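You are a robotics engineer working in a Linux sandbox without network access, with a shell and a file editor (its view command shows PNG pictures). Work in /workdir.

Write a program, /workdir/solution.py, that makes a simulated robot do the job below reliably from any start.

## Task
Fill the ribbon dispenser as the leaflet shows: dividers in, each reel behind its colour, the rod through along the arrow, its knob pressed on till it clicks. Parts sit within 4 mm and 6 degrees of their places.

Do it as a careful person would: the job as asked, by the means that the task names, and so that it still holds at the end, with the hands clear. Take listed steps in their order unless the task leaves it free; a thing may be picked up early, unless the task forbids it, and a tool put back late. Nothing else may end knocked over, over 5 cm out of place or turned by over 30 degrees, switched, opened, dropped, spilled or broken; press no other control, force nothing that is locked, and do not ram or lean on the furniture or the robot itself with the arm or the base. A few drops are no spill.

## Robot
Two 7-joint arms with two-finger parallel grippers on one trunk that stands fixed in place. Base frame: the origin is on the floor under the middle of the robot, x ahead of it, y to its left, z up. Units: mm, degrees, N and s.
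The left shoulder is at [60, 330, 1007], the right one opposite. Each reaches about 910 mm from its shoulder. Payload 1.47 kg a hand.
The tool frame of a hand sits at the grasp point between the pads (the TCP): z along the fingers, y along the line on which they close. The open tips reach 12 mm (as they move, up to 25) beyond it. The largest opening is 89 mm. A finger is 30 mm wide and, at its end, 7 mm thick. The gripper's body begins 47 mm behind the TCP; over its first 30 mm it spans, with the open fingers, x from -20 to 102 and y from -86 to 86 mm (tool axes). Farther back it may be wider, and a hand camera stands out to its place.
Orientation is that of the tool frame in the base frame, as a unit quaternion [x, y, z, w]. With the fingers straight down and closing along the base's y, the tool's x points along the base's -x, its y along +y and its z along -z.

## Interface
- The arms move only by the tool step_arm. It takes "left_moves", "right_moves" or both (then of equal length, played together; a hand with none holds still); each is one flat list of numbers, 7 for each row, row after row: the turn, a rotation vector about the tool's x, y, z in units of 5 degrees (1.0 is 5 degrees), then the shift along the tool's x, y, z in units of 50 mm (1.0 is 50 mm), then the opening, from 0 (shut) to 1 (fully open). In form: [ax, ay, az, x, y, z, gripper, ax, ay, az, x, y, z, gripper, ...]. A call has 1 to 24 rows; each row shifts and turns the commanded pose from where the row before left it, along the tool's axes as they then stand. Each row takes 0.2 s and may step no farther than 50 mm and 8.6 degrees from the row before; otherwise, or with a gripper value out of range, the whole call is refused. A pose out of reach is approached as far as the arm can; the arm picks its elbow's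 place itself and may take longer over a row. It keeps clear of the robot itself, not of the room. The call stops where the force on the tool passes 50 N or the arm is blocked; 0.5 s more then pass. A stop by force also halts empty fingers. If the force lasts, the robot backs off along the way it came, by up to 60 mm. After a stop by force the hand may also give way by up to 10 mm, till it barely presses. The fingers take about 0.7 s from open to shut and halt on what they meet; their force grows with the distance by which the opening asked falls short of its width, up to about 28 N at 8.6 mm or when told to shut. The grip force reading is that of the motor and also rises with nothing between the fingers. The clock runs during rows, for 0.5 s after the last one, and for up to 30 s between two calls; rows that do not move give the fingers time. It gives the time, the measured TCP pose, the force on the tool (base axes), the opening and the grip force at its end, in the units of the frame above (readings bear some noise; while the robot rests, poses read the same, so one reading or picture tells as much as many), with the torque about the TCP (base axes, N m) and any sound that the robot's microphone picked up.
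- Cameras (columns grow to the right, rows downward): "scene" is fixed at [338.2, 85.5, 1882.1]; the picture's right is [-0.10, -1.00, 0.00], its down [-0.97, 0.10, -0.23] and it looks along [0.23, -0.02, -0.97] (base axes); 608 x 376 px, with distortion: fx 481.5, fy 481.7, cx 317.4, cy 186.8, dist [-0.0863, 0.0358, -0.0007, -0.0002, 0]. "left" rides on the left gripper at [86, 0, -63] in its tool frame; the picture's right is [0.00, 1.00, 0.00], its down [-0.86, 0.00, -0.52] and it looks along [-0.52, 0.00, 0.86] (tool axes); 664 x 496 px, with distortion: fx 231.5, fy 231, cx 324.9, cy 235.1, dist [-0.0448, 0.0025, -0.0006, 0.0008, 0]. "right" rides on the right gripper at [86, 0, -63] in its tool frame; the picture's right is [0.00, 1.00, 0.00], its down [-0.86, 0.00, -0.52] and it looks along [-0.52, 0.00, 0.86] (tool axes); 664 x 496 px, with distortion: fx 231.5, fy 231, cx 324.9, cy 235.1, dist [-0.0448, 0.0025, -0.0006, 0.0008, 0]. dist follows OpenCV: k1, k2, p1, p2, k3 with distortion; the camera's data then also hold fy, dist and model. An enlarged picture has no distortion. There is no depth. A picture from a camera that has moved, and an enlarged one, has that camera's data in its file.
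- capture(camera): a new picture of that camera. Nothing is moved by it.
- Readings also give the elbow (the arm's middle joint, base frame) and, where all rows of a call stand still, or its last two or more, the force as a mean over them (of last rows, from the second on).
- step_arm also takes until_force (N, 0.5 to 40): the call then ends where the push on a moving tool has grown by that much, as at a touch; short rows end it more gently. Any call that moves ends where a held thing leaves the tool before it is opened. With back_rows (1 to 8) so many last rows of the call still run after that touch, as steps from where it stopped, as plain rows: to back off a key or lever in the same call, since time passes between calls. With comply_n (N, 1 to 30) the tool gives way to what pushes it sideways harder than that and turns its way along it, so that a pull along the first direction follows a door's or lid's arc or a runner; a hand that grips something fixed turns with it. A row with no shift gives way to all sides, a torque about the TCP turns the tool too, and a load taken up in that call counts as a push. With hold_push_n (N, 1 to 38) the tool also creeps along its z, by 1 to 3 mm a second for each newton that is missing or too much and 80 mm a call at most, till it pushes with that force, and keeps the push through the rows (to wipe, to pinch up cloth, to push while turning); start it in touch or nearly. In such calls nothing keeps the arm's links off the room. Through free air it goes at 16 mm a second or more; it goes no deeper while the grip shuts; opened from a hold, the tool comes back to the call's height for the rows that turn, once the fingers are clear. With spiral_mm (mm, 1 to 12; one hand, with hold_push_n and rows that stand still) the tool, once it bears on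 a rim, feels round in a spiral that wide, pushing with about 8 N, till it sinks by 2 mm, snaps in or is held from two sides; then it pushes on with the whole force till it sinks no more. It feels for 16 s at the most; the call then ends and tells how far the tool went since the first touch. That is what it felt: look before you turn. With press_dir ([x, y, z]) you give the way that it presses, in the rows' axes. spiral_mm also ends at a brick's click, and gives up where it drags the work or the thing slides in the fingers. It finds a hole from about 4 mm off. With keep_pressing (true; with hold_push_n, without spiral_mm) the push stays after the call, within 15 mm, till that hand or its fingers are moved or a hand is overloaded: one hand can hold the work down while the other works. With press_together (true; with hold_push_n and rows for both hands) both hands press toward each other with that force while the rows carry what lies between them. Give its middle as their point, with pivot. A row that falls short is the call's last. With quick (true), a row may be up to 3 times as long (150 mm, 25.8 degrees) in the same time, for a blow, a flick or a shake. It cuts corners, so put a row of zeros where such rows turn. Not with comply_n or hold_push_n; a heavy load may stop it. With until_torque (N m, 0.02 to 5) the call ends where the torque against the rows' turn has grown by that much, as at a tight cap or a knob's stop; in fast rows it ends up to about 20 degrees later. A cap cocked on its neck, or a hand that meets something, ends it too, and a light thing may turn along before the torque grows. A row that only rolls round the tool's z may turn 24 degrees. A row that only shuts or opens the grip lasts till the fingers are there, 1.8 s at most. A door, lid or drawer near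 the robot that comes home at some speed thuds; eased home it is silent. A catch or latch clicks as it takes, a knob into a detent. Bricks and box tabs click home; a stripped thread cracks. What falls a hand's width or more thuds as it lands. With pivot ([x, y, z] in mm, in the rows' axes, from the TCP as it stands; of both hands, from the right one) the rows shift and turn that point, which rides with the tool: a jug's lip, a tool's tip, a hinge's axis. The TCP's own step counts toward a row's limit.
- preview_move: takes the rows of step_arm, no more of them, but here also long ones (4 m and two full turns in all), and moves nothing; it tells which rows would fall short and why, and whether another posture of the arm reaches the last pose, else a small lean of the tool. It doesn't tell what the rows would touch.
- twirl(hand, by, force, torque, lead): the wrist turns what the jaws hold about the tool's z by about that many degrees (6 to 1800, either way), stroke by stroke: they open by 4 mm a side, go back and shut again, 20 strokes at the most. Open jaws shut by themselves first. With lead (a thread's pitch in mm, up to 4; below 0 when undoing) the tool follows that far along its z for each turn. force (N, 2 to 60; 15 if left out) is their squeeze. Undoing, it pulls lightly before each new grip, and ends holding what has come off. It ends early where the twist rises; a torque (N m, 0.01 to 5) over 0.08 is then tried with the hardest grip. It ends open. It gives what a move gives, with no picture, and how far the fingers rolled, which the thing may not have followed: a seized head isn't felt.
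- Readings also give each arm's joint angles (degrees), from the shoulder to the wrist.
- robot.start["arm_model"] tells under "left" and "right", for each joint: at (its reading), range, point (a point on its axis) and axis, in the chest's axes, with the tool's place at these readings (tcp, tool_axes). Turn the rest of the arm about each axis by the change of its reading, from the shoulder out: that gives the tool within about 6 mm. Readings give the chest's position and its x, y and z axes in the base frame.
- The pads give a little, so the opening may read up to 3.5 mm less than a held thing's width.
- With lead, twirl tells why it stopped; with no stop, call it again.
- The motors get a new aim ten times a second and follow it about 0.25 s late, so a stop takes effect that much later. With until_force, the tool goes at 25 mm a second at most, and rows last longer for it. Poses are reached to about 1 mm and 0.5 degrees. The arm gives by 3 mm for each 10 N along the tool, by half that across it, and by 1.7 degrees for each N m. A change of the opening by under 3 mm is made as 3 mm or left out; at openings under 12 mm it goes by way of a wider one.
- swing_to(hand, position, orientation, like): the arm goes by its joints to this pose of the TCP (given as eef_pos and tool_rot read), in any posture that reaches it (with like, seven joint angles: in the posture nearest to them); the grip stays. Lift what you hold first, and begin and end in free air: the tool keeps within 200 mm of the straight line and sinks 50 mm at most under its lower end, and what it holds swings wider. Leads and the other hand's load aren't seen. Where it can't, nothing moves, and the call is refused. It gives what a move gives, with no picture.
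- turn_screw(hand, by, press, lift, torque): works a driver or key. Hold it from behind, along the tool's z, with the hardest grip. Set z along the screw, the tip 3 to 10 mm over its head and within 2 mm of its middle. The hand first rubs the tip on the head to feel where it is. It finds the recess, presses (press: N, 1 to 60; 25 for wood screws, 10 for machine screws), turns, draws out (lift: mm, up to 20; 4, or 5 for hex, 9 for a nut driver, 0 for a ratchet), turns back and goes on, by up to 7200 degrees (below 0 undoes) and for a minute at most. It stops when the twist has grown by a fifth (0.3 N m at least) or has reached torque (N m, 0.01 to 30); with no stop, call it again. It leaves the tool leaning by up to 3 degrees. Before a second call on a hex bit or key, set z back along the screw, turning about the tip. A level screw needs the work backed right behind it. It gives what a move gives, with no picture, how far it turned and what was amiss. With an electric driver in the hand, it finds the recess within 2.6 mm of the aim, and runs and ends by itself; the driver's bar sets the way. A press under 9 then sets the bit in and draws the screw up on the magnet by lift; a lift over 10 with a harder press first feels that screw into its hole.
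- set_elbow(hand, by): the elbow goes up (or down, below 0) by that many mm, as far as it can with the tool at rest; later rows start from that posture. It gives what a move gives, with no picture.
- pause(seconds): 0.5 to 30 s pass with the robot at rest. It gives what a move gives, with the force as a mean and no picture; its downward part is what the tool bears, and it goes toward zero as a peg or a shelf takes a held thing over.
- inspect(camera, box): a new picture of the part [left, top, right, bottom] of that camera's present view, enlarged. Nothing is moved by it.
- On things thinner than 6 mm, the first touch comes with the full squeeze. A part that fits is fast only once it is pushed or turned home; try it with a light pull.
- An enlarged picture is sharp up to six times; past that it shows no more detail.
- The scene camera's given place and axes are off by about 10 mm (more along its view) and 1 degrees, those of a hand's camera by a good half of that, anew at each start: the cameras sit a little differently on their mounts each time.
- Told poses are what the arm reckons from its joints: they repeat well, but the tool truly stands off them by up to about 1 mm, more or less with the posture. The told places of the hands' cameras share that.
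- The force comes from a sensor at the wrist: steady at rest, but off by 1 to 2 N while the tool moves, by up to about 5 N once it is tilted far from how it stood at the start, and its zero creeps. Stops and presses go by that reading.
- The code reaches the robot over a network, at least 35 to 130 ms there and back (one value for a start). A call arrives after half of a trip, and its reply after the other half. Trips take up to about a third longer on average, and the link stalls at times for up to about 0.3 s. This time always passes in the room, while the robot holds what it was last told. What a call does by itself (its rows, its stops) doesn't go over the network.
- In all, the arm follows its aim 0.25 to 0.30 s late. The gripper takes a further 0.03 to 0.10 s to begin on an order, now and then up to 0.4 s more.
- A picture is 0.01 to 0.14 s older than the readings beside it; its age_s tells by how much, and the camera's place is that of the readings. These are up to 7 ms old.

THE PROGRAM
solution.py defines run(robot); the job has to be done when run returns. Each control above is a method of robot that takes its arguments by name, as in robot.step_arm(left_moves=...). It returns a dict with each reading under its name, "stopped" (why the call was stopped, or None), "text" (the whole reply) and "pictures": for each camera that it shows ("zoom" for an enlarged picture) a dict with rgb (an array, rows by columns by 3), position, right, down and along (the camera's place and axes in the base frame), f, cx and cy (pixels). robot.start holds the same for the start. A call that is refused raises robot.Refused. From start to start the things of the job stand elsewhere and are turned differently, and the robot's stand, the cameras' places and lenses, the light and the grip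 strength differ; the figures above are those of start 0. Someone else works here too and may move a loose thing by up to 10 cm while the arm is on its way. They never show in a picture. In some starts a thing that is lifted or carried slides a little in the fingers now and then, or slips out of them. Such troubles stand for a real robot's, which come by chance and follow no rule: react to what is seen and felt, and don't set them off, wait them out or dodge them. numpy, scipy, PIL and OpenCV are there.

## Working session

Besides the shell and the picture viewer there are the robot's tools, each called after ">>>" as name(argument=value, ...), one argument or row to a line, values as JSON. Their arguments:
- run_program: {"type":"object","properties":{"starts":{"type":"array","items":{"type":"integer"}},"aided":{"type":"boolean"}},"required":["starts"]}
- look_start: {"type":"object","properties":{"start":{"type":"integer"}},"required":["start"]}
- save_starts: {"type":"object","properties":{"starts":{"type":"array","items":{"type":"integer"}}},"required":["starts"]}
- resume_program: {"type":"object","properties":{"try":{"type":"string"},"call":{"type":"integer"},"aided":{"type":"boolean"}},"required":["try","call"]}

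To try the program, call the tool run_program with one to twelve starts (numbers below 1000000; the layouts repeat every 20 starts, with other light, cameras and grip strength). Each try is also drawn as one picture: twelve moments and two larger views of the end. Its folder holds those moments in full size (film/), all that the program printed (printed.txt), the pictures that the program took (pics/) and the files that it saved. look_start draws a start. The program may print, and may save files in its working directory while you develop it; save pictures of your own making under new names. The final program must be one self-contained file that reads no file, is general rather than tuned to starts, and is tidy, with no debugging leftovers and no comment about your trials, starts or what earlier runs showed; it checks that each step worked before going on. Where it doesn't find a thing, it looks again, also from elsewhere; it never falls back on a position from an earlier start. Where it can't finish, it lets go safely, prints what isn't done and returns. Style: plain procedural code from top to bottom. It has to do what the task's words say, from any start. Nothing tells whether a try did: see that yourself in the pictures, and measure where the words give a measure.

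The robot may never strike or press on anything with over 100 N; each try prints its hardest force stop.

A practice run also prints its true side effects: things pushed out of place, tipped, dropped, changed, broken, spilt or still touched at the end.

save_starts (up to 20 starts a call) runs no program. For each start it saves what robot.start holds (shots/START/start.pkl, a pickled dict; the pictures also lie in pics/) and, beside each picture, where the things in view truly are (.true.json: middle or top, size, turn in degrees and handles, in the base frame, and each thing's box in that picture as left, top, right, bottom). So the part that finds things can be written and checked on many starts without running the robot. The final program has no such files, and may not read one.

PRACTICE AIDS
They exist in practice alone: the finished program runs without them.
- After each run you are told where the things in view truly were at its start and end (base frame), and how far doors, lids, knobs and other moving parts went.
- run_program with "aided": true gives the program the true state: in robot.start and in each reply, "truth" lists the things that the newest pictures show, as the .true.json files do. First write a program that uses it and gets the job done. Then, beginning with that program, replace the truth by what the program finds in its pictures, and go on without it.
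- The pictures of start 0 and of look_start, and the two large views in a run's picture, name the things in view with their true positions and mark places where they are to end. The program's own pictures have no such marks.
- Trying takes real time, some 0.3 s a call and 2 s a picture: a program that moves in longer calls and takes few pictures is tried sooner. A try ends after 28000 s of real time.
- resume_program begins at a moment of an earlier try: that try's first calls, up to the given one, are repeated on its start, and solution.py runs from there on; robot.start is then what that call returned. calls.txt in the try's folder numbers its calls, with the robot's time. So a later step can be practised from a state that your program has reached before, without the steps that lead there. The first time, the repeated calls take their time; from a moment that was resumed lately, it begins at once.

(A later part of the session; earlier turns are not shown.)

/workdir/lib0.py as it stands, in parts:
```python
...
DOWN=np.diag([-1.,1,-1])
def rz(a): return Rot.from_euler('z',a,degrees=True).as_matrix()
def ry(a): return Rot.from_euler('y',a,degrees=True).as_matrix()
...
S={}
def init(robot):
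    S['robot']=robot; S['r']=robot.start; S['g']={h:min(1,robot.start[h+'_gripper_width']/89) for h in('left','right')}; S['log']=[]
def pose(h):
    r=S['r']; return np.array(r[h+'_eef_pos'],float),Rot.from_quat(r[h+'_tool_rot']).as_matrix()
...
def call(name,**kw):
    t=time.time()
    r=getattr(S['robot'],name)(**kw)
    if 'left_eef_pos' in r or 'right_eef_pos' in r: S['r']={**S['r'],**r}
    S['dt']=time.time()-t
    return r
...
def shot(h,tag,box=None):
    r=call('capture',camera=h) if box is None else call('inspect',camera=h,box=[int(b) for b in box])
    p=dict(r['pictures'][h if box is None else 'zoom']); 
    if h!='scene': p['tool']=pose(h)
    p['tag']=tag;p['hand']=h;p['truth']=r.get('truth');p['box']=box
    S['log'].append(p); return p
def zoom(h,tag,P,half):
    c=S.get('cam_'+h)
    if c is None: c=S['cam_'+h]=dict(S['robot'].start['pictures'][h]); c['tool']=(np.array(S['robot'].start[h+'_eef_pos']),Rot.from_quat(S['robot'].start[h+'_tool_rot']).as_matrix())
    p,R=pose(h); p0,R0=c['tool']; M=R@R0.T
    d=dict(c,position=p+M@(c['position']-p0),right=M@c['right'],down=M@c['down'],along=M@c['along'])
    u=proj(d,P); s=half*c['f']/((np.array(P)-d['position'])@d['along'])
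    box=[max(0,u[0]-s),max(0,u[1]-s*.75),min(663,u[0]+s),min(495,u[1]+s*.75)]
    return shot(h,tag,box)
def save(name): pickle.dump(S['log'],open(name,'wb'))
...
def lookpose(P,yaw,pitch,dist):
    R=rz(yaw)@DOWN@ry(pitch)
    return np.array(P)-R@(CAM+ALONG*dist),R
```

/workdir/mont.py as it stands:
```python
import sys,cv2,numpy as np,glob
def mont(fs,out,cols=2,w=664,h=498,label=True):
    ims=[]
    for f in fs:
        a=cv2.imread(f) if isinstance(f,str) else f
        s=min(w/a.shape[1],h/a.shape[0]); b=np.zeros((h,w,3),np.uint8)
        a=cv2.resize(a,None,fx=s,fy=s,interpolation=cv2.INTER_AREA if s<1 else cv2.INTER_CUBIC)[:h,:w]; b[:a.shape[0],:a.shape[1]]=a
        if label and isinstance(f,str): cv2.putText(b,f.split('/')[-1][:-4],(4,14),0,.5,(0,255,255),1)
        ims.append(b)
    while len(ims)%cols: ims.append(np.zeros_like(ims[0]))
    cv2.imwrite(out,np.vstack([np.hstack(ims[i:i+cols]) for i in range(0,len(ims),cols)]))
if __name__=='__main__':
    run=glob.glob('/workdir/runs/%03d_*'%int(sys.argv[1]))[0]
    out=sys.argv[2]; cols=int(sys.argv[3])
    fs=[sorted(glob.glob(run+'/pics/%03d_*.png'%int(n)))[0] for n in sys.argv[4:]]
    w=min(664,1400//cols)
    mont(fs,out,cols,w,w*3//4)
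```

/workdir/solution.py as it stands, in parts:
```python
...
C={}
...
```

View /workdir/my/a.png

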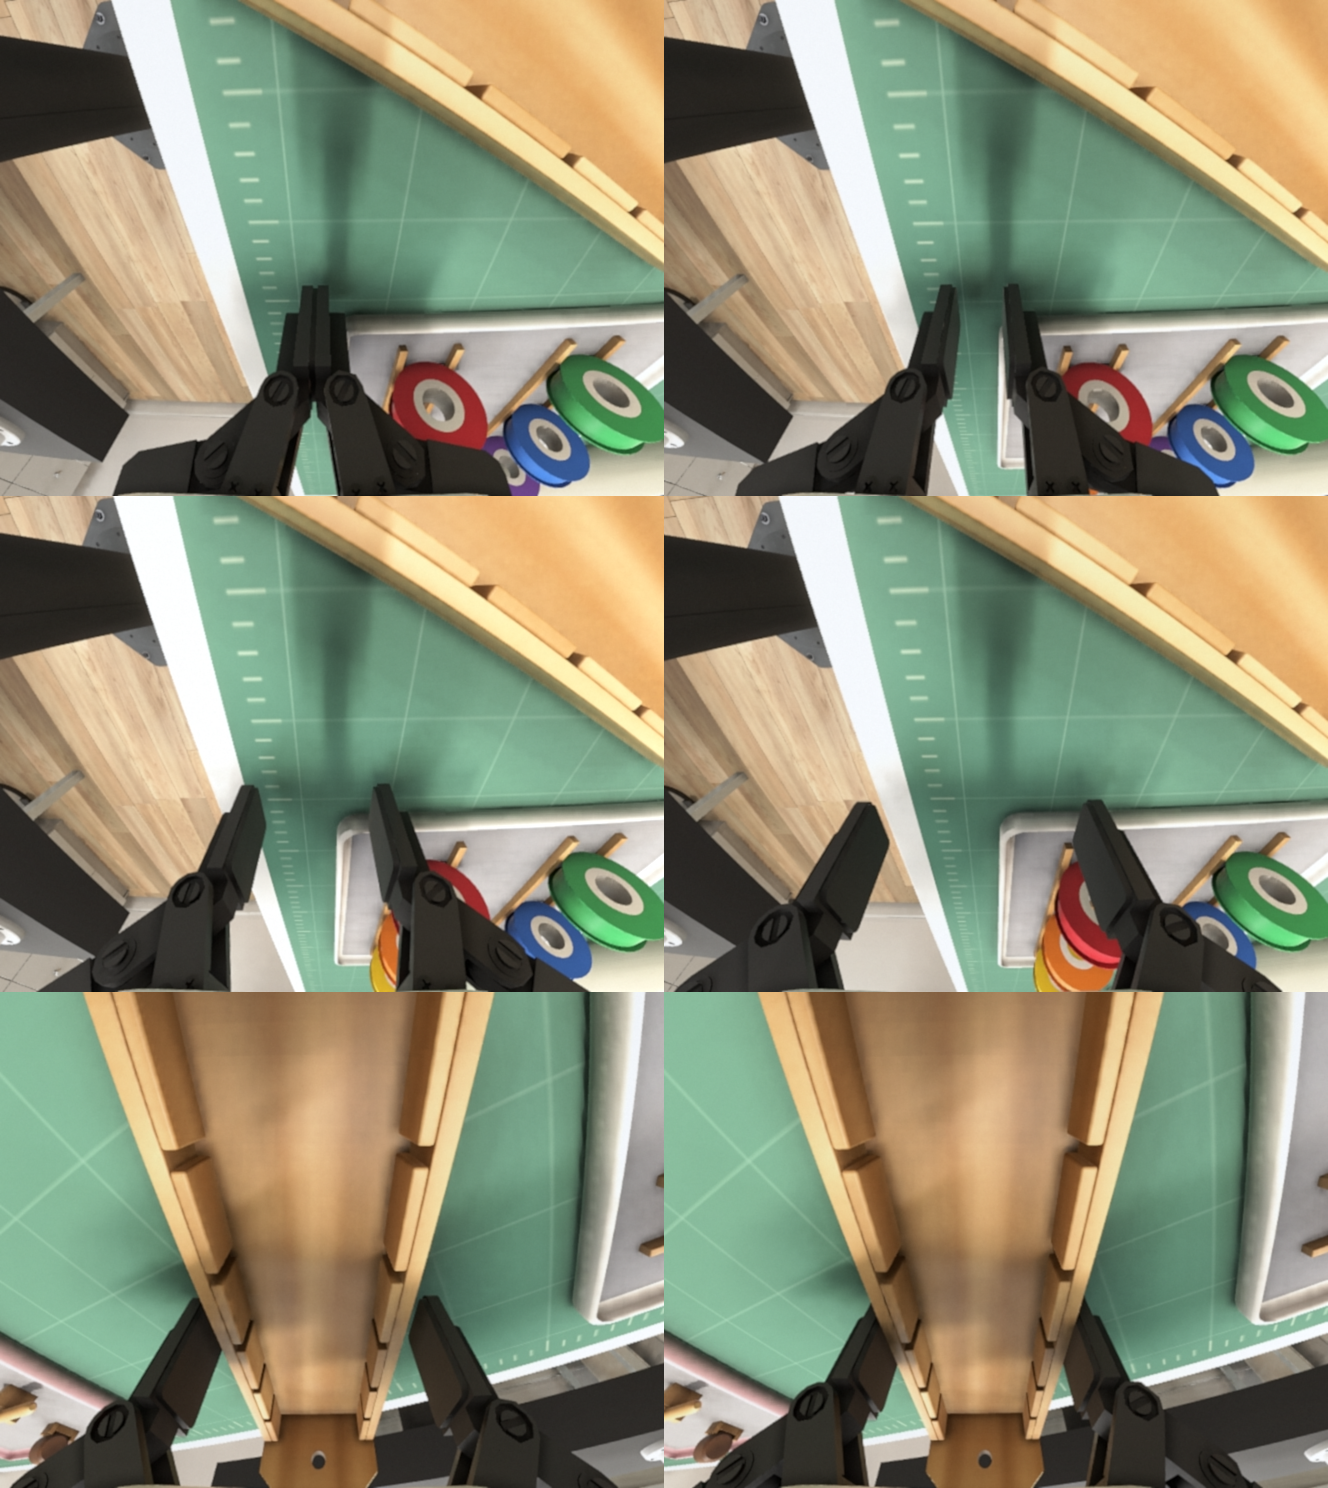

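```bash
cd /workdir; cat > geo.py <<'EOF'
"""offline geometry measurement"""
import numpy as np, cv2, pickle
from scipy.spatial.transform import Rotation as Rot
from scipy.spatial import ConvexHull
np.set_printoptions(precision=2,suppress=True,linewidth=200)
def T(p=(0,0,0),rv=(0,0,0)):
    M=np.eye(4); M[:3,:3]=Rot.from_rotvec(rv,degrees=True).as_matrix(); M[:3,3]=p; return M
def ap(M,P): return np.asarray(P)@M[:3,:3].T+M[:3,3]
def new(): return dict(solids=[],P=[],D=[],tubes=[],tag=[])
def line(s,a,b,n,tag=''):
    a,b=np.array(a,float),np.array(b,float)
    for t in np.linspace(0,1,n+2)[1:-1]: s['P'].append(a+(b-a)*t); s['D'].append((b-a)/np.linalg.norm(b-a)); s['tag'].append(tag)
def solid(s,V):
    s['solids'].append(np.unique(ConvexHull(np.array(V,float)).equations.round(6),axis=0))
def prism(s,x0,x1,poly,nx,n,tag=''):
    solid(s,[(x,*p) for x in (x0,x1) for p in poly])
    for i,p in enumerate(poly):
        q=poly[(i+1)%len(poly)]
        line(s,(x0,*p),(x1,*p),nx,tag)
        for x in (x0,x1): line(s,(x,*p),(x,*q),n[i] if hasattr(n,'__len__') else n,tag)
def rect(y0,y1,z0,z1): return [(y0,z0),(y1,z0),(y1,z1),(y0,z1)]
def circle(s,x,z,r,n=24):
    for a in np.arange(n)*2*np.pi/n: s['P'].append(np.array([x,r*np.cos(a),z+r*np.sin(a)])); s['D'].append(np.array([0,-np.sin(a),np.cos(a)])); s['tag'].append('c')
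def tube(s,x0,x1,r0,r1=None,n=8):
    r1=r0 if r1 is None else r1
    solid(s,[(x,r*np.cos(a),r*np.sin(a)) for x,r in((x0,r0),(x1,r1)) for a in np.arange(24)*np.pi/12])
    s['tubes'].append((x0,x1,r0,r1,n))
def curves(s,eye):
    P,D=list(s['P']),list(s['D'])
    for x0,x1,r0,r1,n in s['tubes']:
        a0=np.arctan2(eye[2],eye[1]); d=np.hypot(eye[1],eye[2])
        re=r0+(r1-r0)*(eye[0]-x0)/(x1-x0)
        for sg in(-1,1):
            a=a0+sg*np.arccos(np.clip(re/d,-1,1)); e=np.array([0,np.cos(a),np.sin(a)])
            A,B=np.array([x0,0,0])+e*r0,np.array([x1,0,0])+e*r1
            for t in np.linspace(0,1,n+2)[1:-1]: P.append(A+(B-A)*t); D.append((B-A)/np.linalg.norm(B-A))
    return np.array(P),np.array(D)
def blocked(solids,P,eye,shrink=.06):
    out=np.zeros(len(P),bool)
    for E in solids:
        a=P@E[:,:3].T+E[:,3]+shrink; b=E[:,:3]@eye+E[:,3]+shrink
        with np.errstate(all='ignore'): t=a/(a-b)
        lo=np.where((a>0)&(b<=0),t,0).max(1); hi=np.where((a<=0)&(b>0),t,1).min(1)
        out|=(lo<hi)&~((a>0)&(b>0)).any(1)
    return out
def camT(v):
    M=np.eye(4); M[:3,:3]=Rot.from_matrix(np.array([v['right'],v['down'],v['along']]).T).as_matrix(); M[:3,3]=v['position']; return M
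def pix(v,Pc):
    x,y=Pc[:,0]/Pc[:,2],Pc[:,1]/Pc[:,2]
    if 'dist' in v:
        k1,k2,p1,p2,k3=v['dist']; r2=x*x+y*y; k=1+k1*r2+k2*r2**2+k3*r2**3
        x,y=x*k+2*p1*x*y+p2*(r2+2*x*x),y*k+p1*(r2+2*y*y)+2*p2*x*y
    return np.stack([v['f']*x+v['cx'],v.get('fy',v['f'])*y+v['cy']],-1)
def img(v):
    if 'im' not in v: v['im']=cv2.GaussianBlur(np.log(v['rgb'].astype(np.float32)+30),(0,0),.8)
    return v['im']
def profiles(v,u,n,L,step=1.):
    s=np.arange(-L-1,L+2)*step; t=n[:,::-1]*[1,-1]
    acc=0
    for k in(-2,0,2):
        q=(u[:,None]+n[:,None]*s[None,:,None]+t[:,None]*k).astype(np.float32)
        acc=acc+cv2.remap(img(v),q[...,0],q[...,1],cv2.INTER_LINEAR,borderMode=cv2.BORDER_REPLICATE)/3
    return np.linalg.norm(acc[:,2:]-acc[:,:-2],axis=2)/2
def peaks(E,L,sig):
    s=np.arange(-L,L+1); ok=np.zeros_like(E,bool); ok[:,1:-1]=(E[:,1:-1]>=E[:,2:])&(E[:,1:-1]>E[:,:-2])
    sc=E/(E+.03)*np.exp(-.5*(s/sig)**2)*ok
    k=np.clip(sc.argmax(1),1,2*L-1); i=np.arange(len(E))
    a,b,c=E[i,k-1],E[i,k],E[i,k+1]
    return s[k]+np.clip(.5*(a-c)/np.minimum(a-2*b+c,-1e-9),-.5,.5),np.where(sc.max(1)>0,b,0)
def solve(x,sig,state,views,sched,verbose=True):
    """state(x) -> list of (view index, shape, pose in camera frame, occluder solids in shape frame)"""
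    x0=x.copy(); x=x.copy(); free=np.flatnonzero(sig>0)
    for mm in sched:
        base=state(x); data=[]
        for vi,s,M in base:
            v=views[vi]; eye=np.linalg.inv(M)[:3,3]; P,D=curves(s,eye); Pc=ap(M,P); u=pix(v,Pc); d=pix(v,ap(M,P+D*.1))-u
            h,w=v['rgb'].shape[:2]; ln=np.linalg.norm(d,axis=1)
            ok=(Pc[:,2]>10)&(u[:,0]>4)&(u[:,0]<w-5)&(u[:,1]>4)&(u[:,1]<h-5)&(ln>.02*v['f']/Pc[:,2])&(np.abs(Pc[:,:2]).max(1)<1.6*Pc[:,2])
            ok[ok]=~blocked(s['solids'],P[ok],eye)
            if 'mask' in v: ok[ok]=~v['mask'][u[ok,1].astype(int),u[ok,0].astype(int)]
            if ok.sum()==0: data.append(None); continue
            n=(d[ok]/ln[ok,None])[:,::-1]*[1,-1]; k=v['f']/np.median(Pc[ok,2]); sg=max(mm*k,1.); L=int(2.5*sg)+2
            off,st=peaks(profiles(v,u[ok],n,L),L,sg)
            data.append((ok,u[ok],n,off,(st/(st+.03))*(st>.008),sg,k))
        def res(x,st=None):
            out=[]
            for (vi,s,M),d in zip(st or state(x),data):
                if d is None: continue
                P,_=curves(s,np.linalg.inv(M)[:3,3]); out.append(((pix(views[vi],ap(M,P[d[0]]))-d[1])*d[2]).sum(1))
            return np.concatenate(out)
        J=np.array([res(x+np.eye(len(x))[j]*1e-2)/1e-2 for j in free]).T
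        dd=[d for d in data if d is not None]
        off=np.concatenate([d[3] for d in dd]); w0=np.concatenate([d[4] for d in dd]); sg=np.concatenate([np.full(len(d[3]),d[5]) for d in dd]); kk=np.concatenate([np.full(len(d[3]),d[6]) for d in dd])
        dx=np.zeros(len(free))
        for it in range(8):
            r=off-J@dx; w=w0/(1+(r/(.6*sg))**2)**2/(.5*sg)**2/4
            H=J.T@(J*w[:,None])+np.diag(1/sig[free]**2)
            dx=np.linalg.solve(H,J.T@(w*off)-(x-x0)[free]/sig[free]**2)
        x[free]+=dx
        if verbose: print('scale',mm,'n',len(off),'med mm',round(np.median(np.abs(r/kk)[w0>0]),3))
    sd=np.zeros(len(x)); sd[free]=np.sqrt(np.diag(np.linalg.inv(H)))
    return x,sd
def overlay(v,items):
    a=v['rgb'][...,::-1].copy()
    for s,M in items:
        eye=np.linalg.inv(M)[:3,3]; P,D=curves(s,eye); ok=~blocked(s['solids'],P,eye)&(ap(M,P)[:,2]>10)
        for p,q in zip(pix(v,ap(M,(P-D*.25)[ok])),pix(v,ap(M,(P+D*.25)[ok]))):
            cv2.line(a,tuple((p*16).astype(int)),tuple((q*16).astype(int)),(255,0,255),1,cv2.LINE_AA,4)
    return a
def fingermask(v):
    a=v['rgb'].astype(int); m=((a.max(2)<75)&(a.max(2)-a.min(2)<14)).astype(np.uint8)
    return cv2.dilate(cv2.morphologyEx(m,cv2.MORPH_OPEN,np.ones((5,5))),np.ones((15,15)))>0
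EOF
cat > g_frame.py <<'EOF'
from geo import *
from mont import mont
from functools import lru_cache
L=pickle.load(open('runs/003_start0/log.pkl','rb'))
V=[v for v in L if v['box'] is not None]
for v in V: v['mask']=fingermask(v)
G=dict(bl=120,bw=37,bh=8,e0=112,e1=119.8,ew=36.8,esh=42,etw=21,eh=56,w0=31.6,w1=36.6,wh=26,l0=27.5,lh=26,pitch=38,slot=5,hz=34,hr=4.8)
@lru_cache(100)
def frame(g):
    g=dict(zip(G,g)); s=new()
    prism(s,-g['bl'],g['bl'],rect(-g['bw'],g['bw'],0,g['bh']),24,(8,1,8,1))
    for k in(-1,1):
        prism(s,k*g['e0'],k*g['e1'],[(-g['ew'],g['bh']),(g['ew'],g['bh']),(g['ew'],g['esh']),(g['etw'],g['eh']),(-g['etw'],g['eh']),(-g['ew'],g['esh'])],2,5)
        circle(s,k*g['e0'],g['hz'],g['hr'],16);circle(s,k*g['e1'],g['hz'],g['hr'],16)
        prism(s,-g['e0'],g['e0'],rect(k*g['w0'],k*g['w1'],g['bh'],g['wh']),24,1)
        for i in range(6):
            a=(i-3)*g['pitch']+g['slot']/2 if i else -g['e0']; b=(i-2)*g['pitch']-g['slot']/2 if i<5 else g['e0']
            prism(s,a,b,rect(k*g['l0'],k*g['w0'],g['bh'],g['lh']),4,(1,3,2,3))
    return s
if __name__=='__main__':
    tags=sorted({'_'.join(v['tag'].split('_')[:2]) for v in V})
    grp=[tags.index('_'.join(v['tag'].split('_')[:2])) for v in V]
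    ng=len(G)
    def state(x):
        s=frame(tuple(x[12:12+ng])); F=T(x[:3],(0,0,x[5]))@T(rv=(x[3],x[4],0)); C=T(x[6:9],x[9:12]); o=[]
        for i,v in enumerate(V):
            e=x[12+ng+6*grp[i]:][:6]
            o.append((i,s,np.linalg.inv(camT(v)@C@T(e[:3],e[3:]))@F))
        return o
    x=np.r_[581,-10,740,0,0,153,np.zeros(6),list(G.values()),np.zeros(6*len(tags))]
    import sys
    if len(sys.argv)>1: x=np.load('frame_x.npy')
    else:
        sig=np.r_[2,2,1,0,0,1,[5]*3,[1]*3,np.zeros(ng),np.zeros(6*len(tags))]
        x,sd=solve(x,sig,state,V,[4,4,3,3,2,2,1.5,1]); print(x[:12])
    sig=np.r_[2,2,1,0,0,1,[5]*3,[1]*3,np.ones(ng)*2,[.3,.3,.3,.05,.05,.05]*len(tags)]
    x[12+ng:]=0
    x,sd=solve(x,sig,state,V,[1.5,1,1,.6,.4,.3,.2]); print(x[:12]); print({k:round(float(a),2) for k,a in zip(G,x[12:])}); print(x[12+ng:].reshape(-1,6))
    np.save('frame_x.npy',x)
    st=state(x)
    mont([overlay(V[i],[st[i][1:]]) for i in (9,10,16,19)],'my/a.png',2,664,498)
EOF
time python3 g_frame.py
```

```text
scale 4 n 7910 med mm 1.579
scale 4 n 7957 med mm 1.489
scale 3 n 7983 med mm 1.193
scale 3 n 8000 med mm 1.179
scale 2 n 7990 med mm 0.885
scale 2 n 7978 med mm 0.867
scale 1.5 n 7972 med mm 0.72
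scale 1 n 7960 med mm 0.582
[580.39 -10.08 739.42   0.     0.   153.87   7.99  11.36   0.1    3.68  -1.45  -1.88]
scale 1.5 n 7958 med mm 0.679
scale 1 n 7886 med mm 0.554
scale 1 n 7888 med mm 0.546
scale 0.6 n 7605 med mm 0.438
scale 0.4 n 7324 med mm 0.391
scale 0.3 n 7328 med mm 0.384
scale 0.2 n 7395 med mm 0.362
[580.41  -9.97 739.27   0.     0.   154.15   7.11  11.58   1.76   3.85  -1.17  -2.01]
{'bl': 119.93, 'bw': 36.54, 'bh': 8.5, 'e0': 111.82, 'e1': 119.62, 'ew': 37.12, 'esh': 41.28, 'etw': 20.67, 'eh': 55.99, 'w0': 31.65, 'w1': 36.84, 'wh': 25.58, 'l0': 27.69, 'lh': 25.66, 'pitch': 37.46, 'slot': 3.7, 'hz': 34.95, 'hr': 4.71}
[[ 0.13 -0.07  0.16  0.01  0.02 -0.01]
 [-0.06  0.04  0.01 -0.01 -0.01  0.01]
 [-0.    0.12 -0.13 -0.02  0.01 -0.02]
 [-0.07  0.06  0.11 -0.   -0.01  0.01]
 [ 0.19 -0.33 -0.07  0.05  0.02  0.02]
 [-0.12  0.04  0.01 -0.   -0.01  0.  ]
 [-0.09  0.06 -0.04 -0.01 -0.01 -0.  ]
 [ 0.01  0.1  -0.06 -0.01  0.    0.  ]]
real	0m9.456s
user	0m9.975s
sys	0m0.332s
```

View /workdir/my/a.png

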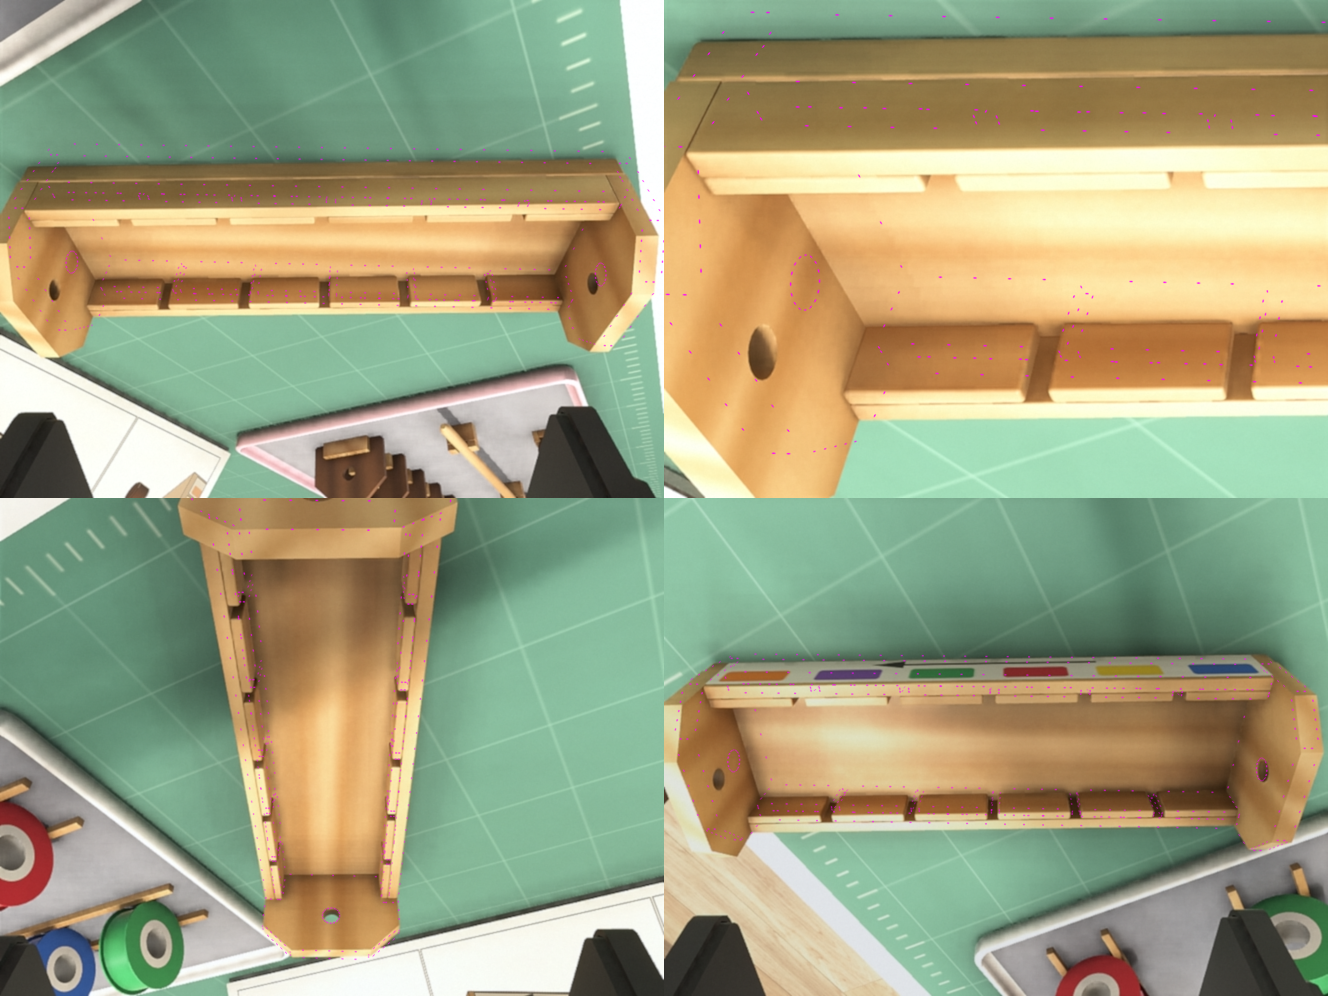

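```bash
cd /workdir; cat > t1.py <<'EOF'
from g_frame import *
s=frame(tuple(G.values())); F=T((581,-10,740),(0,0,153))
idx=[i for i,v in enumerate(V) if v['tag'].count('_')==1]
for i in idx: print(i,V[i]['tag'],V[i]['position'],V[i]['along'],V[i]['f'],V[i]['cx'],V[i]['cy'],V[i]['rgb'].shape)
mont([overlay(V[i],[(s,np.linalg.inv(camT(V[i]))@F)]) for i in idx[:2]+idx[3:7]],'my/a.png',2,664,498)
EOF
python3 t1.py
```

```text
0 f0_0 [446.7  -9.8 991.7] [ 0.52  0.   -0.86] 605.1 334.9 254.4 (498, 664, 3)
1 f63_0 [ 526.1 -114.7  963.8] [ 0.23  0.46 -0.86] 529.7 339.6 250.0 (498, 664, 3)
5 f63_31 [534.7 -99.1 976.5] [ 0.2   0.39 -0.9 ] 532.6 339.6 256.1 (498, 664, 3)
9 f63_-20 [ 500.9 -170.   914.7] [ 0.35  0.69 -0.64] 533.1 329.8 246.3 (498, 664, 3)
13 f-27_0 [461.7  51.6 992.5] [ 0.46 -0.23 -0.86] 605.1 332.1 251.5 (498, 664, 3)
16 f-27_-15 [413.6  75.9 948.4] [ 0.65 -0.32 -0.69] 602.0 336.2 250.2 (498, 664, 3)
19 f-117_0 [635.4  95.9 966.1] [-0.23 -0.46 -0.86] 529.9 338.4 252.5 (498, 664, 3)
23 f-117_-20 [651.  128.8 935.9] [-0.3  -0.61 -0.73] 524.8 332.4 252.3 (498, 664, 3)
```

View /workdir/my/a.png

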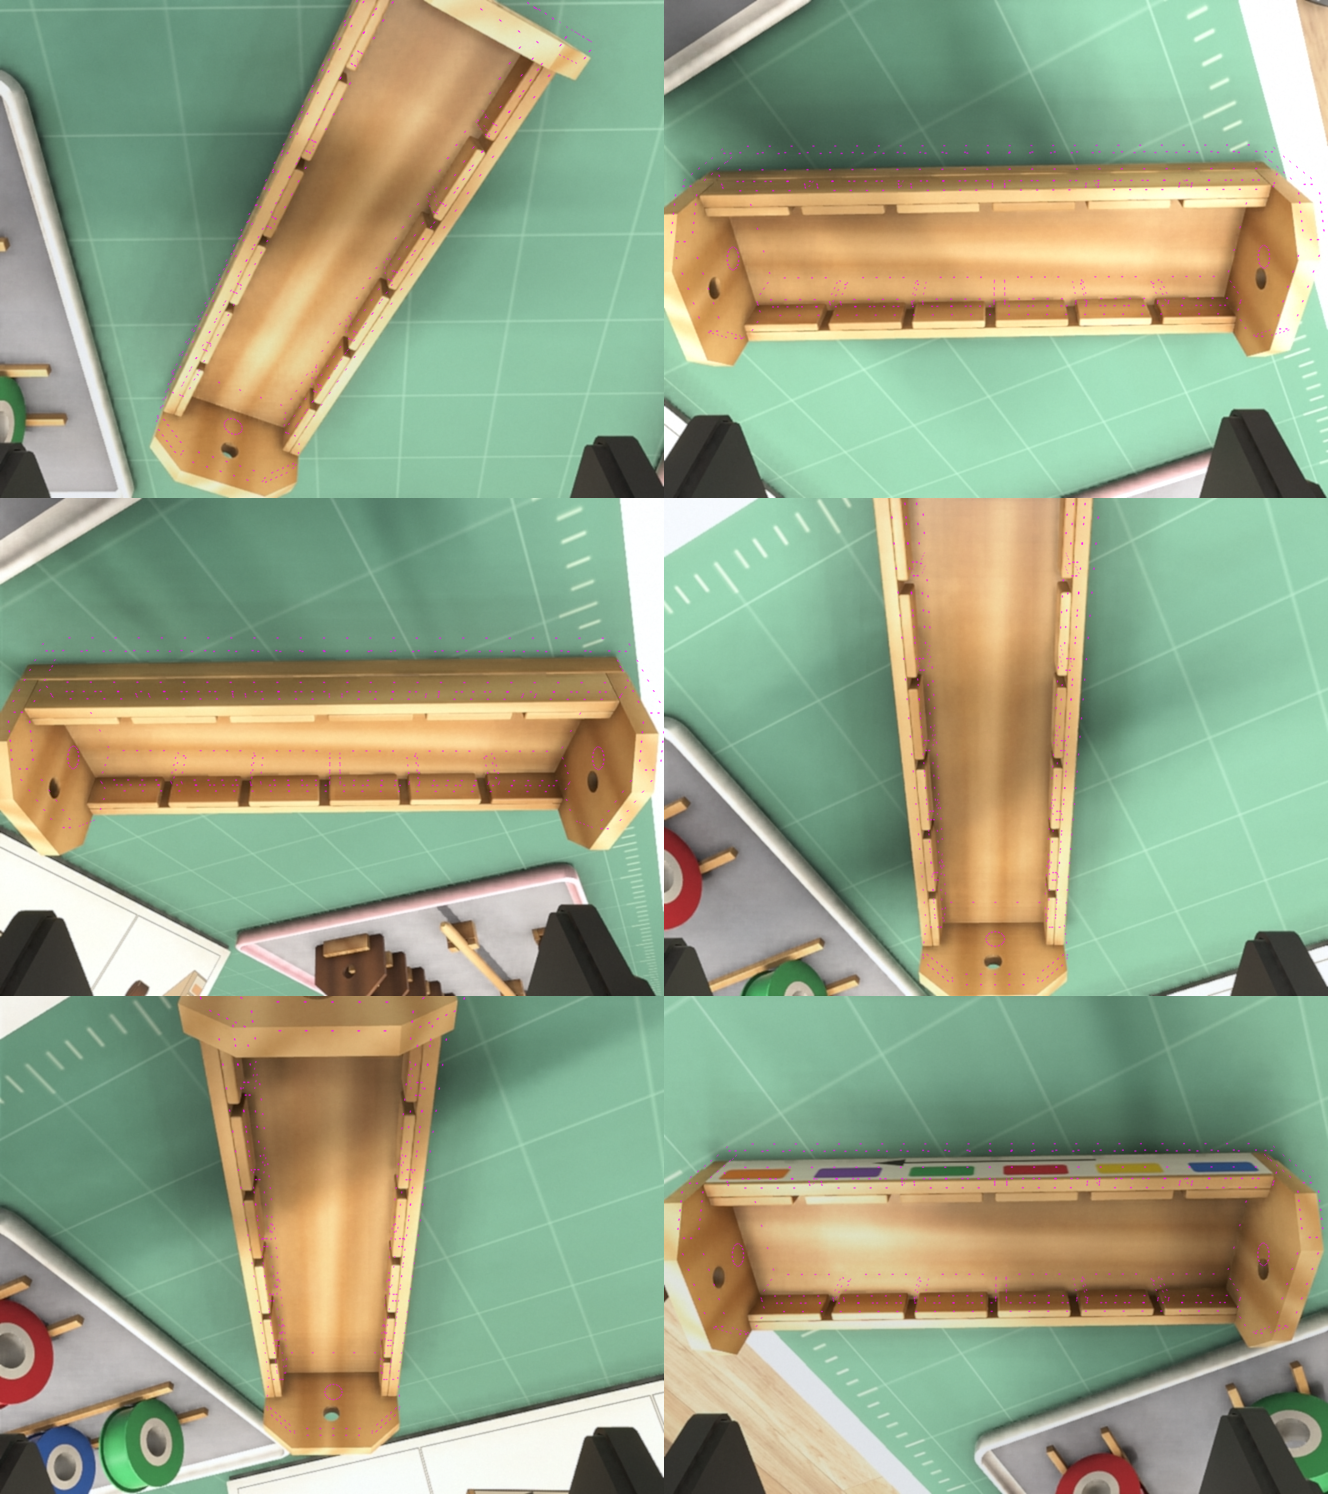

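```bash
cd /workdir; sed -i 's/x=np.r_\[581,-10,740,0,0,153,np.zeros(6)/x=np.r_[581,-10,740,0,0,153,3,-6,0,1,0,0/; s/\[4,4,3,3,2,2,1.5,1\]/[2,2,1.5,1.5,1,1]/' g_frame.py; python3 g_frame.py; python3 g_frame.py 1
```

```text
scale 2 n 7915 med mm 0.68
scale 2 n 7860 med mm 0.563
scale 1.5 n 7798 med mm 0.462
scale 1.5 n 7781 med mm 0.445
scale 1 n 7782 med mm 0.391
scale 1 n 7786 med mm 0.383
[582.51 -11.26 740.4    0.     0.   152.48   5.32  -6.77   3.81   0.65  -0.61   1.22]
scale 1.5 n 7788 med mm 0.273
scale 1 n 7589 med mm 0.206
scale 1 n 7624 med mm 0.193
scale 0.6 n 7630 med mm 0.172
scale 0.4 n 7628 med mm 0.157
scale 0.3 n 7631 med mm 0.152
scale 0.2 n 7635 med mm 0.148
[582.78 -11.6  741.23   0.     0.   153.1    3.23  -8.54   4.66   0.33  -0.16   0.73]
{'bl': 119.37, 'bw': 36.93, 'bh': 8.21, 'e0': 111.46, 'e1': 119.49, 'ew': 36.88, 'esh': 40.77, 'etw': 20.96, 'eh': 54.8, 'w0': 32.03, 'w1': 36.86, 'wh': 24.6, 'l0': 27.43, 'lh': 24.4, 'pitch': 37.81, 'slot': 5.07, 'hz': 34.88, 'hr': 4.47}
[[ 0.14  0.14 -0.24 -0.05  0.02 -0.01]
 [ 0.36 -0.05  0.11  0.02  0.04 -0.  ]
 [-0.44 -0.13 -0.26  0.01 -0.03 -0.02]
 [-0.32 -0.17 -0.05  0.01 -0.03 -0.03]
 [ 0.36  0.04 -0.07  0.01  0.02  0.05]
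 [ 0.29  0.05  0.02  0.01  0.04 -0.04]
 [-0.27 -0.02  0.48  0.   -0.03  0.  ]
 [-0.12  0.13  0.01 -0.01 -0.02  0.03]]
scale 1.5 n 7629 med mm 0.231
scale 1 n 7571 med mm 0.198
scale 1 n 7578 med mm 0.195
scale 0.6 n 7577 med mm 0.173
scale 0.4 n 7610 med mm 0.158
scale 0.3 n 7633 med mm 0.152
scale 0.2 n 7631 med mm 0.151
[583.05 -11.82 741.58   0.     0.   153.19   2.68  -8.45   4.84   0.29  -0.11   0.66]
{'bl': 119.17, 'bw': 36.87, 'bh': 8.18, 'e0': 111.29, 'e1': 119.29, 'ew': 36.83, 'esh': 40.65, 'etw': 20.95, 'eh': 54.67, 'w0': 31.98, 'w1': 36.81, 'wh': 24.55, 'l0': 27.4, 'lh': 24.34, 'pitch': 37.76, 'slot': 5.08, 'hz': 34.79, 'hr': 4.47}
[[ 0.26  0.16 -0.17 -0.05  0.03 -0.  ]
 [-0.07 -0.06  0.07  0.02 -0.02 -0.  ]
 [-0.3  -0.06 -0.19 -0.   -0.02 -0.02]
 [-0.18 -0.04  0.07 -0.   -0.02 -0.02]
 [ 0.44  0.09 -0.06  0.    0.03  0.06]
 [ 0.27  0.04 -0.02  0.02  0.04 -0.02]
 [-0.29 -0.13  0.38  0.01 -0.03 -0.  ]
 [-0.13  0.   -0.08  0.   -0.02  0.02]]
```

View /workdir/my/a.png

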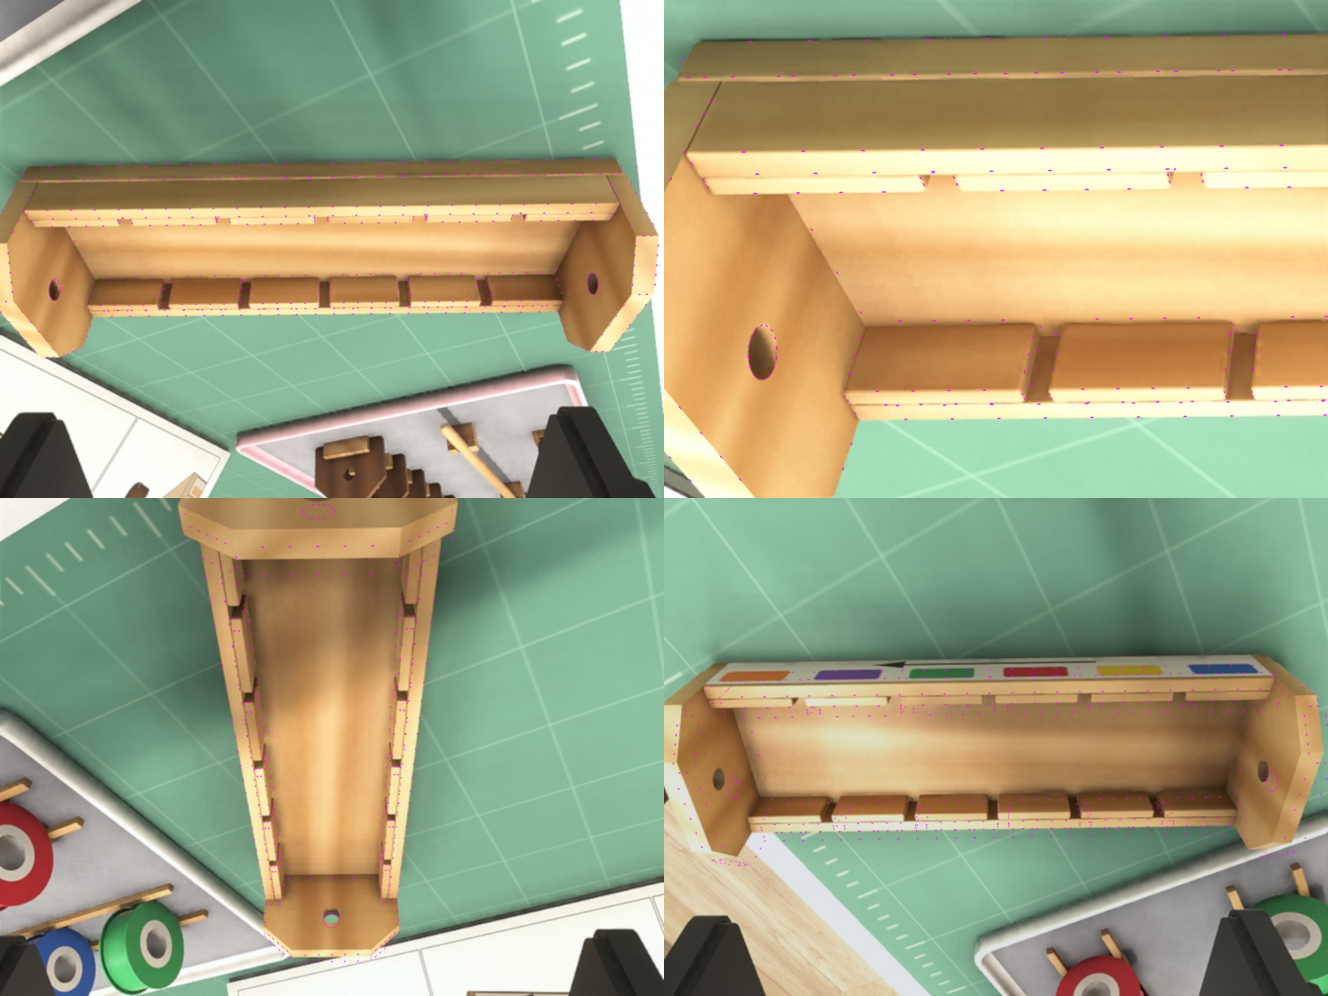

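```bash
cd /workdir; cat > t1.py <<'EOF'
from g_frame import *
xg=np.load('frame_x.npy'); ng=len(G)
g=xg[12:12+ng]*np.where(np.arange(ng)>=0,1.006,1); s=frame(tuple(g))
idx=[i for i,v in enumerate(V) if v['tag'].count('_')==1]
rng=np.random.default_rng(0)
F=T((581,-10,740),(0,0,153))
for i in idx:
    v=V[i]; best=None
    st=lambda x:[(0,s,np.linalg.inv(camT(v)@T(x[:3],x[3:]))@F)]
    for tx in (1,4):
      for ty in (-10,-8,-6):
        x,_=solve(np.array([tx,ty,3,.4,0,.5]),np.array([3,3,3,1,1,1.]),st,[v],[1.5,1,.7,.5,.3],False)
        M=st(x)[0][2]; eye=np.linalg.inv(M)[:3,3]; P,D=curves(s,eye); u=pix(v,ap(M,P)); d=pix(v,ap(M,P+.1*D))-u
        ok=~blocked(s['solids'],P,eye); n=(d/np.linalg.norm(d,axis=1)[:,None])[:,::-1]*[1,-1]
        E=profiles(v,u[ok],n[ok],1)[:,1]; sc=(E/(E+.03)).mean()
        if best is None or sc>best[0]: best=(sc,x)
    print(v['tag'],round(best[0],3),best[1])
EOF
python3 t1.py
```

```text
f0_0 0.743 [ 3.88 -7.7   5.58  0.17 -0.32  0.89]
f63_0 0.765 [ 5.38 -8.34  5.35  0.4  -0.19  0.83]
f63_31 0.759 [ 5.38 -8.14  5.77  0.34 -0.06  0.75]
f63_-20 0.768 [ 5.74 -8.69  4.89  0.39 -0.09  0.75]
f-27_0 0.688 [ 3.46 -7.84  6.21  0.15 -0.17  0.77]
f-27_-15 0.744 [ 4.19 -8.79  5.82  0.1  -0.36  0.63]
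f-117_0 0.778 [ 5.42 -7.16  7.15 -0.02 -0.28  0.79]
f-117_-20 0.756 [ 4.84 -7.32  6.05  0.02 -0.11  0.79]
```

```bash
cd /workdir; python3 - <<'EOF'
import numpy as np
x=np.load('frame_x.npy'); x[:12]=[581,-10,740,0,0,153,5,-8,6,.2,-.2,.8]; x[12:30]*=1.006; np.save('frame_x.npy',x)
EOF
sed -i 's/\[1.5,1,1,.6,.4,.3,.2\]/[1,.7,.5,.4,.3,.2,.2]/' g_frame.py; python3 g_frame.py 1 | tail -11
```

```text
scale 0.2 n 7533 med mm 0.12
[581.87  -8.88 741.56   0.     0.   152.99   5.45  -7.1    3.35   0.07  -0.25   0.79]
{'bl': 120.51, 'bw': 37.03, 'bh': 9.66, 'e0': 112.53, 'e1': 120.64, 'ew': 37.22, 'esh': 41.5, 'etw': 21.1, 'eh': 55.64, 'w0': 32.1, 'w1': 37.11, 'wh': 25.31, 'l0': 27.72, 'lh': 24.98, 'pitch': 38.21, 'slot': 5.15, 'hz': 35.54, 'hr': 4.55}
[[ 0.13  0.15 -0.87 -0.05  0.02  0.  ]
 [ 0.   -0.01  0.17 -0.03  0.    0.01]
 [-0.21 -0.14  0.11  0.03 -0.04 -0.02]
 [-0.19 -0.05  0.01 -0.01 -0.01 -0.04]
 [-0.27  0.48 -0.03 -0.05 -0.07  0.07]
 [ 0.44 -0.29  0.14  0.05  0.06 -0.03]
 [-0.07 -0.12  0.04  0.06 -0.01  0.03]
 [ 0.16 -0.01  0.43  0.    0.03 -0.03]]
```

View /workdir/my/a.png

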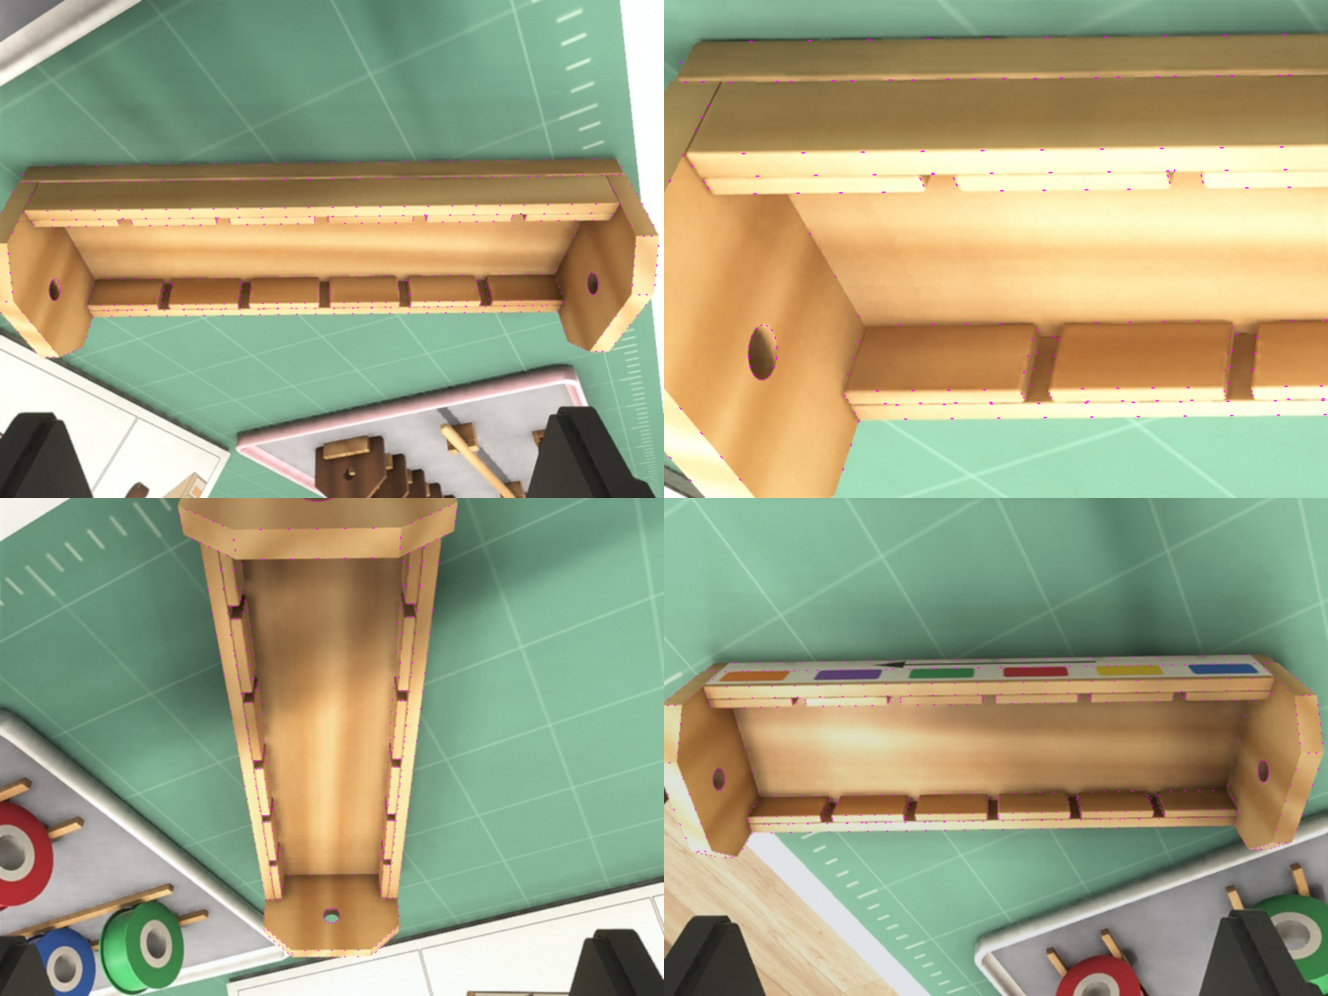

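```bash
cd /workdir; cat > lib1.py <<'EOF'
from lib0 import *
import lib0
from scipy.spatial.transform import Slerp
SH={'left':np.array([60,330,1007.]),'right':np.array([60,-330,1007.])}
def wrap(a): return (a+180)%360-180
def az(h,p): d=np.array(p)-SH[h]; return np.degrees(np.arctan2(d[1],d[0]))
def heading(R): return np.degrees(np.arctan2(-R[0,1],R[1,1]))
def mv(h,p,R=None,g=None,step=45,extra=2,**kw):
    p0,R0=pose(h); p=np.array(p,float); R=R0 if R is None else R
    if g is not None: S['g'][h]=g
    c=180+az(h,p0)+(1 if h=='left' else -1)*S['r'][h+'_joint angles'][6]
    y0=c+wrap(heading(R0)-c); c=180+az(h,p); y1=c+wrap(heading(R)-c)
    A,B=rz(-y0)@R0,rz(-y1)@R; rv=Rot.from_matrix(A.T@B).as_rotvec(degrees=True)
    n=int(max(1,np.ceil(np.linalg.norm(p-p0)/step),np.ceil((abs(y1-y0)+np.linalg.norm(rv))/8)))
    rs=[];Rp=R0
    for i in range(1,n+1):
        Rn=rz(y0+(y1-y0)*i/n)@A@Rot.from_rotvec(rv*i/n,degrees=True).as_matrix()
        rs.append([*Rot.from_matrix(Rp.T@Rn).as_rotvec(degrees=True)/5,*(Rp.T@(p-p0)/n/50),S['g'][h]]); Rp=Rn
    rs+=[[0]*6+[S['g'][h]]]*extra
    for i in range(0,len(rs),24):
        r=call('step_arm',**{h+'_moves':[float(x) for row in rs[i:i+24] for x in row]},**kw)
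        if r['stopped']: break
    p1,R1=pose(h)
    print(h,'to',p.round(1),'err',(p1-p).round(1),Rot.from_matrix(R1@R.T).as_rotvec(degrees=True).round(2),'w',r.get(h+'_gripper_width'),r['stopped'],r.get(h+'_joint angles'))
    return r
def reach(h,p,R):
    z=R[:,2]; q=np.array(p)-247*z-SH[h]; a=q@z
    return np.hypot(a,np.linalg.norm(q-a*z)-76)
def shot2(h,tag,box=None):
    p=shot(h,tag,box); p['w']=S['r'][h+'_gripper_width']; return p
def thing(n): return [t for t in S['truth'] if n in t['name']]
EOF
cat > solution.py <<'EOF'
import sys; sys.path.insert(0,'/workdir')
from lib1 import *
def run(robot):
    init(robot); S['truth']=robot.start['truth']
    R=rz(180)@DOWN@ry(25)
    order=['left','right']
    for h in order:
        p=pose(h)[0]; k=1 if h=='left' else -1
        mv(h,[430,k*330,1080],pose(h)[1]); mv(h,[500,k*230,1050],R)
    for h in order:
        shot2(h,'survey')
        for g in (1,.5,.15):
            mv(h,pose(h)[0],g=g,extra=5); shot2(h,'finger',[130,215,530,495])
            if g<1: shot2(h,'fingerz',[220,250,440,415])
        mv(h,pose(h)[0],g=1,extra=5)
    S['truth']=S['r']['truth']; F=thing('frame')[0]; c=np.array(F['centre'])
    for h,o in (('left','right'),('right','left')):
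        k=1 if h=='left' else -1
        mv(o,[330,-k*380,1080],R)
        X=np.mean([t['centre'] for t in (thing('divider')+thing('knob')+thing('rod') if h=='left' else thing('satin'))],0)
        p,Rr=lookpose(X,180,28,280); mv(h,p,Rr); shot2(h,'tray'); zoom(h,'trayz',X,190)
        for yaw,pitch in ((180,28),(90,5),(270,5),(180,10)):
            p,Rr=lookpose(c,yaw,pitch,250)
            if reach(h,p,Rr)<630: mv(h,p,Rr); zoom(h,'frame',c,170)
        mv(h,pose(h)[0]+[-30,0,80])
    save('log.pkl')
EOF
```

```text
(no output)
```

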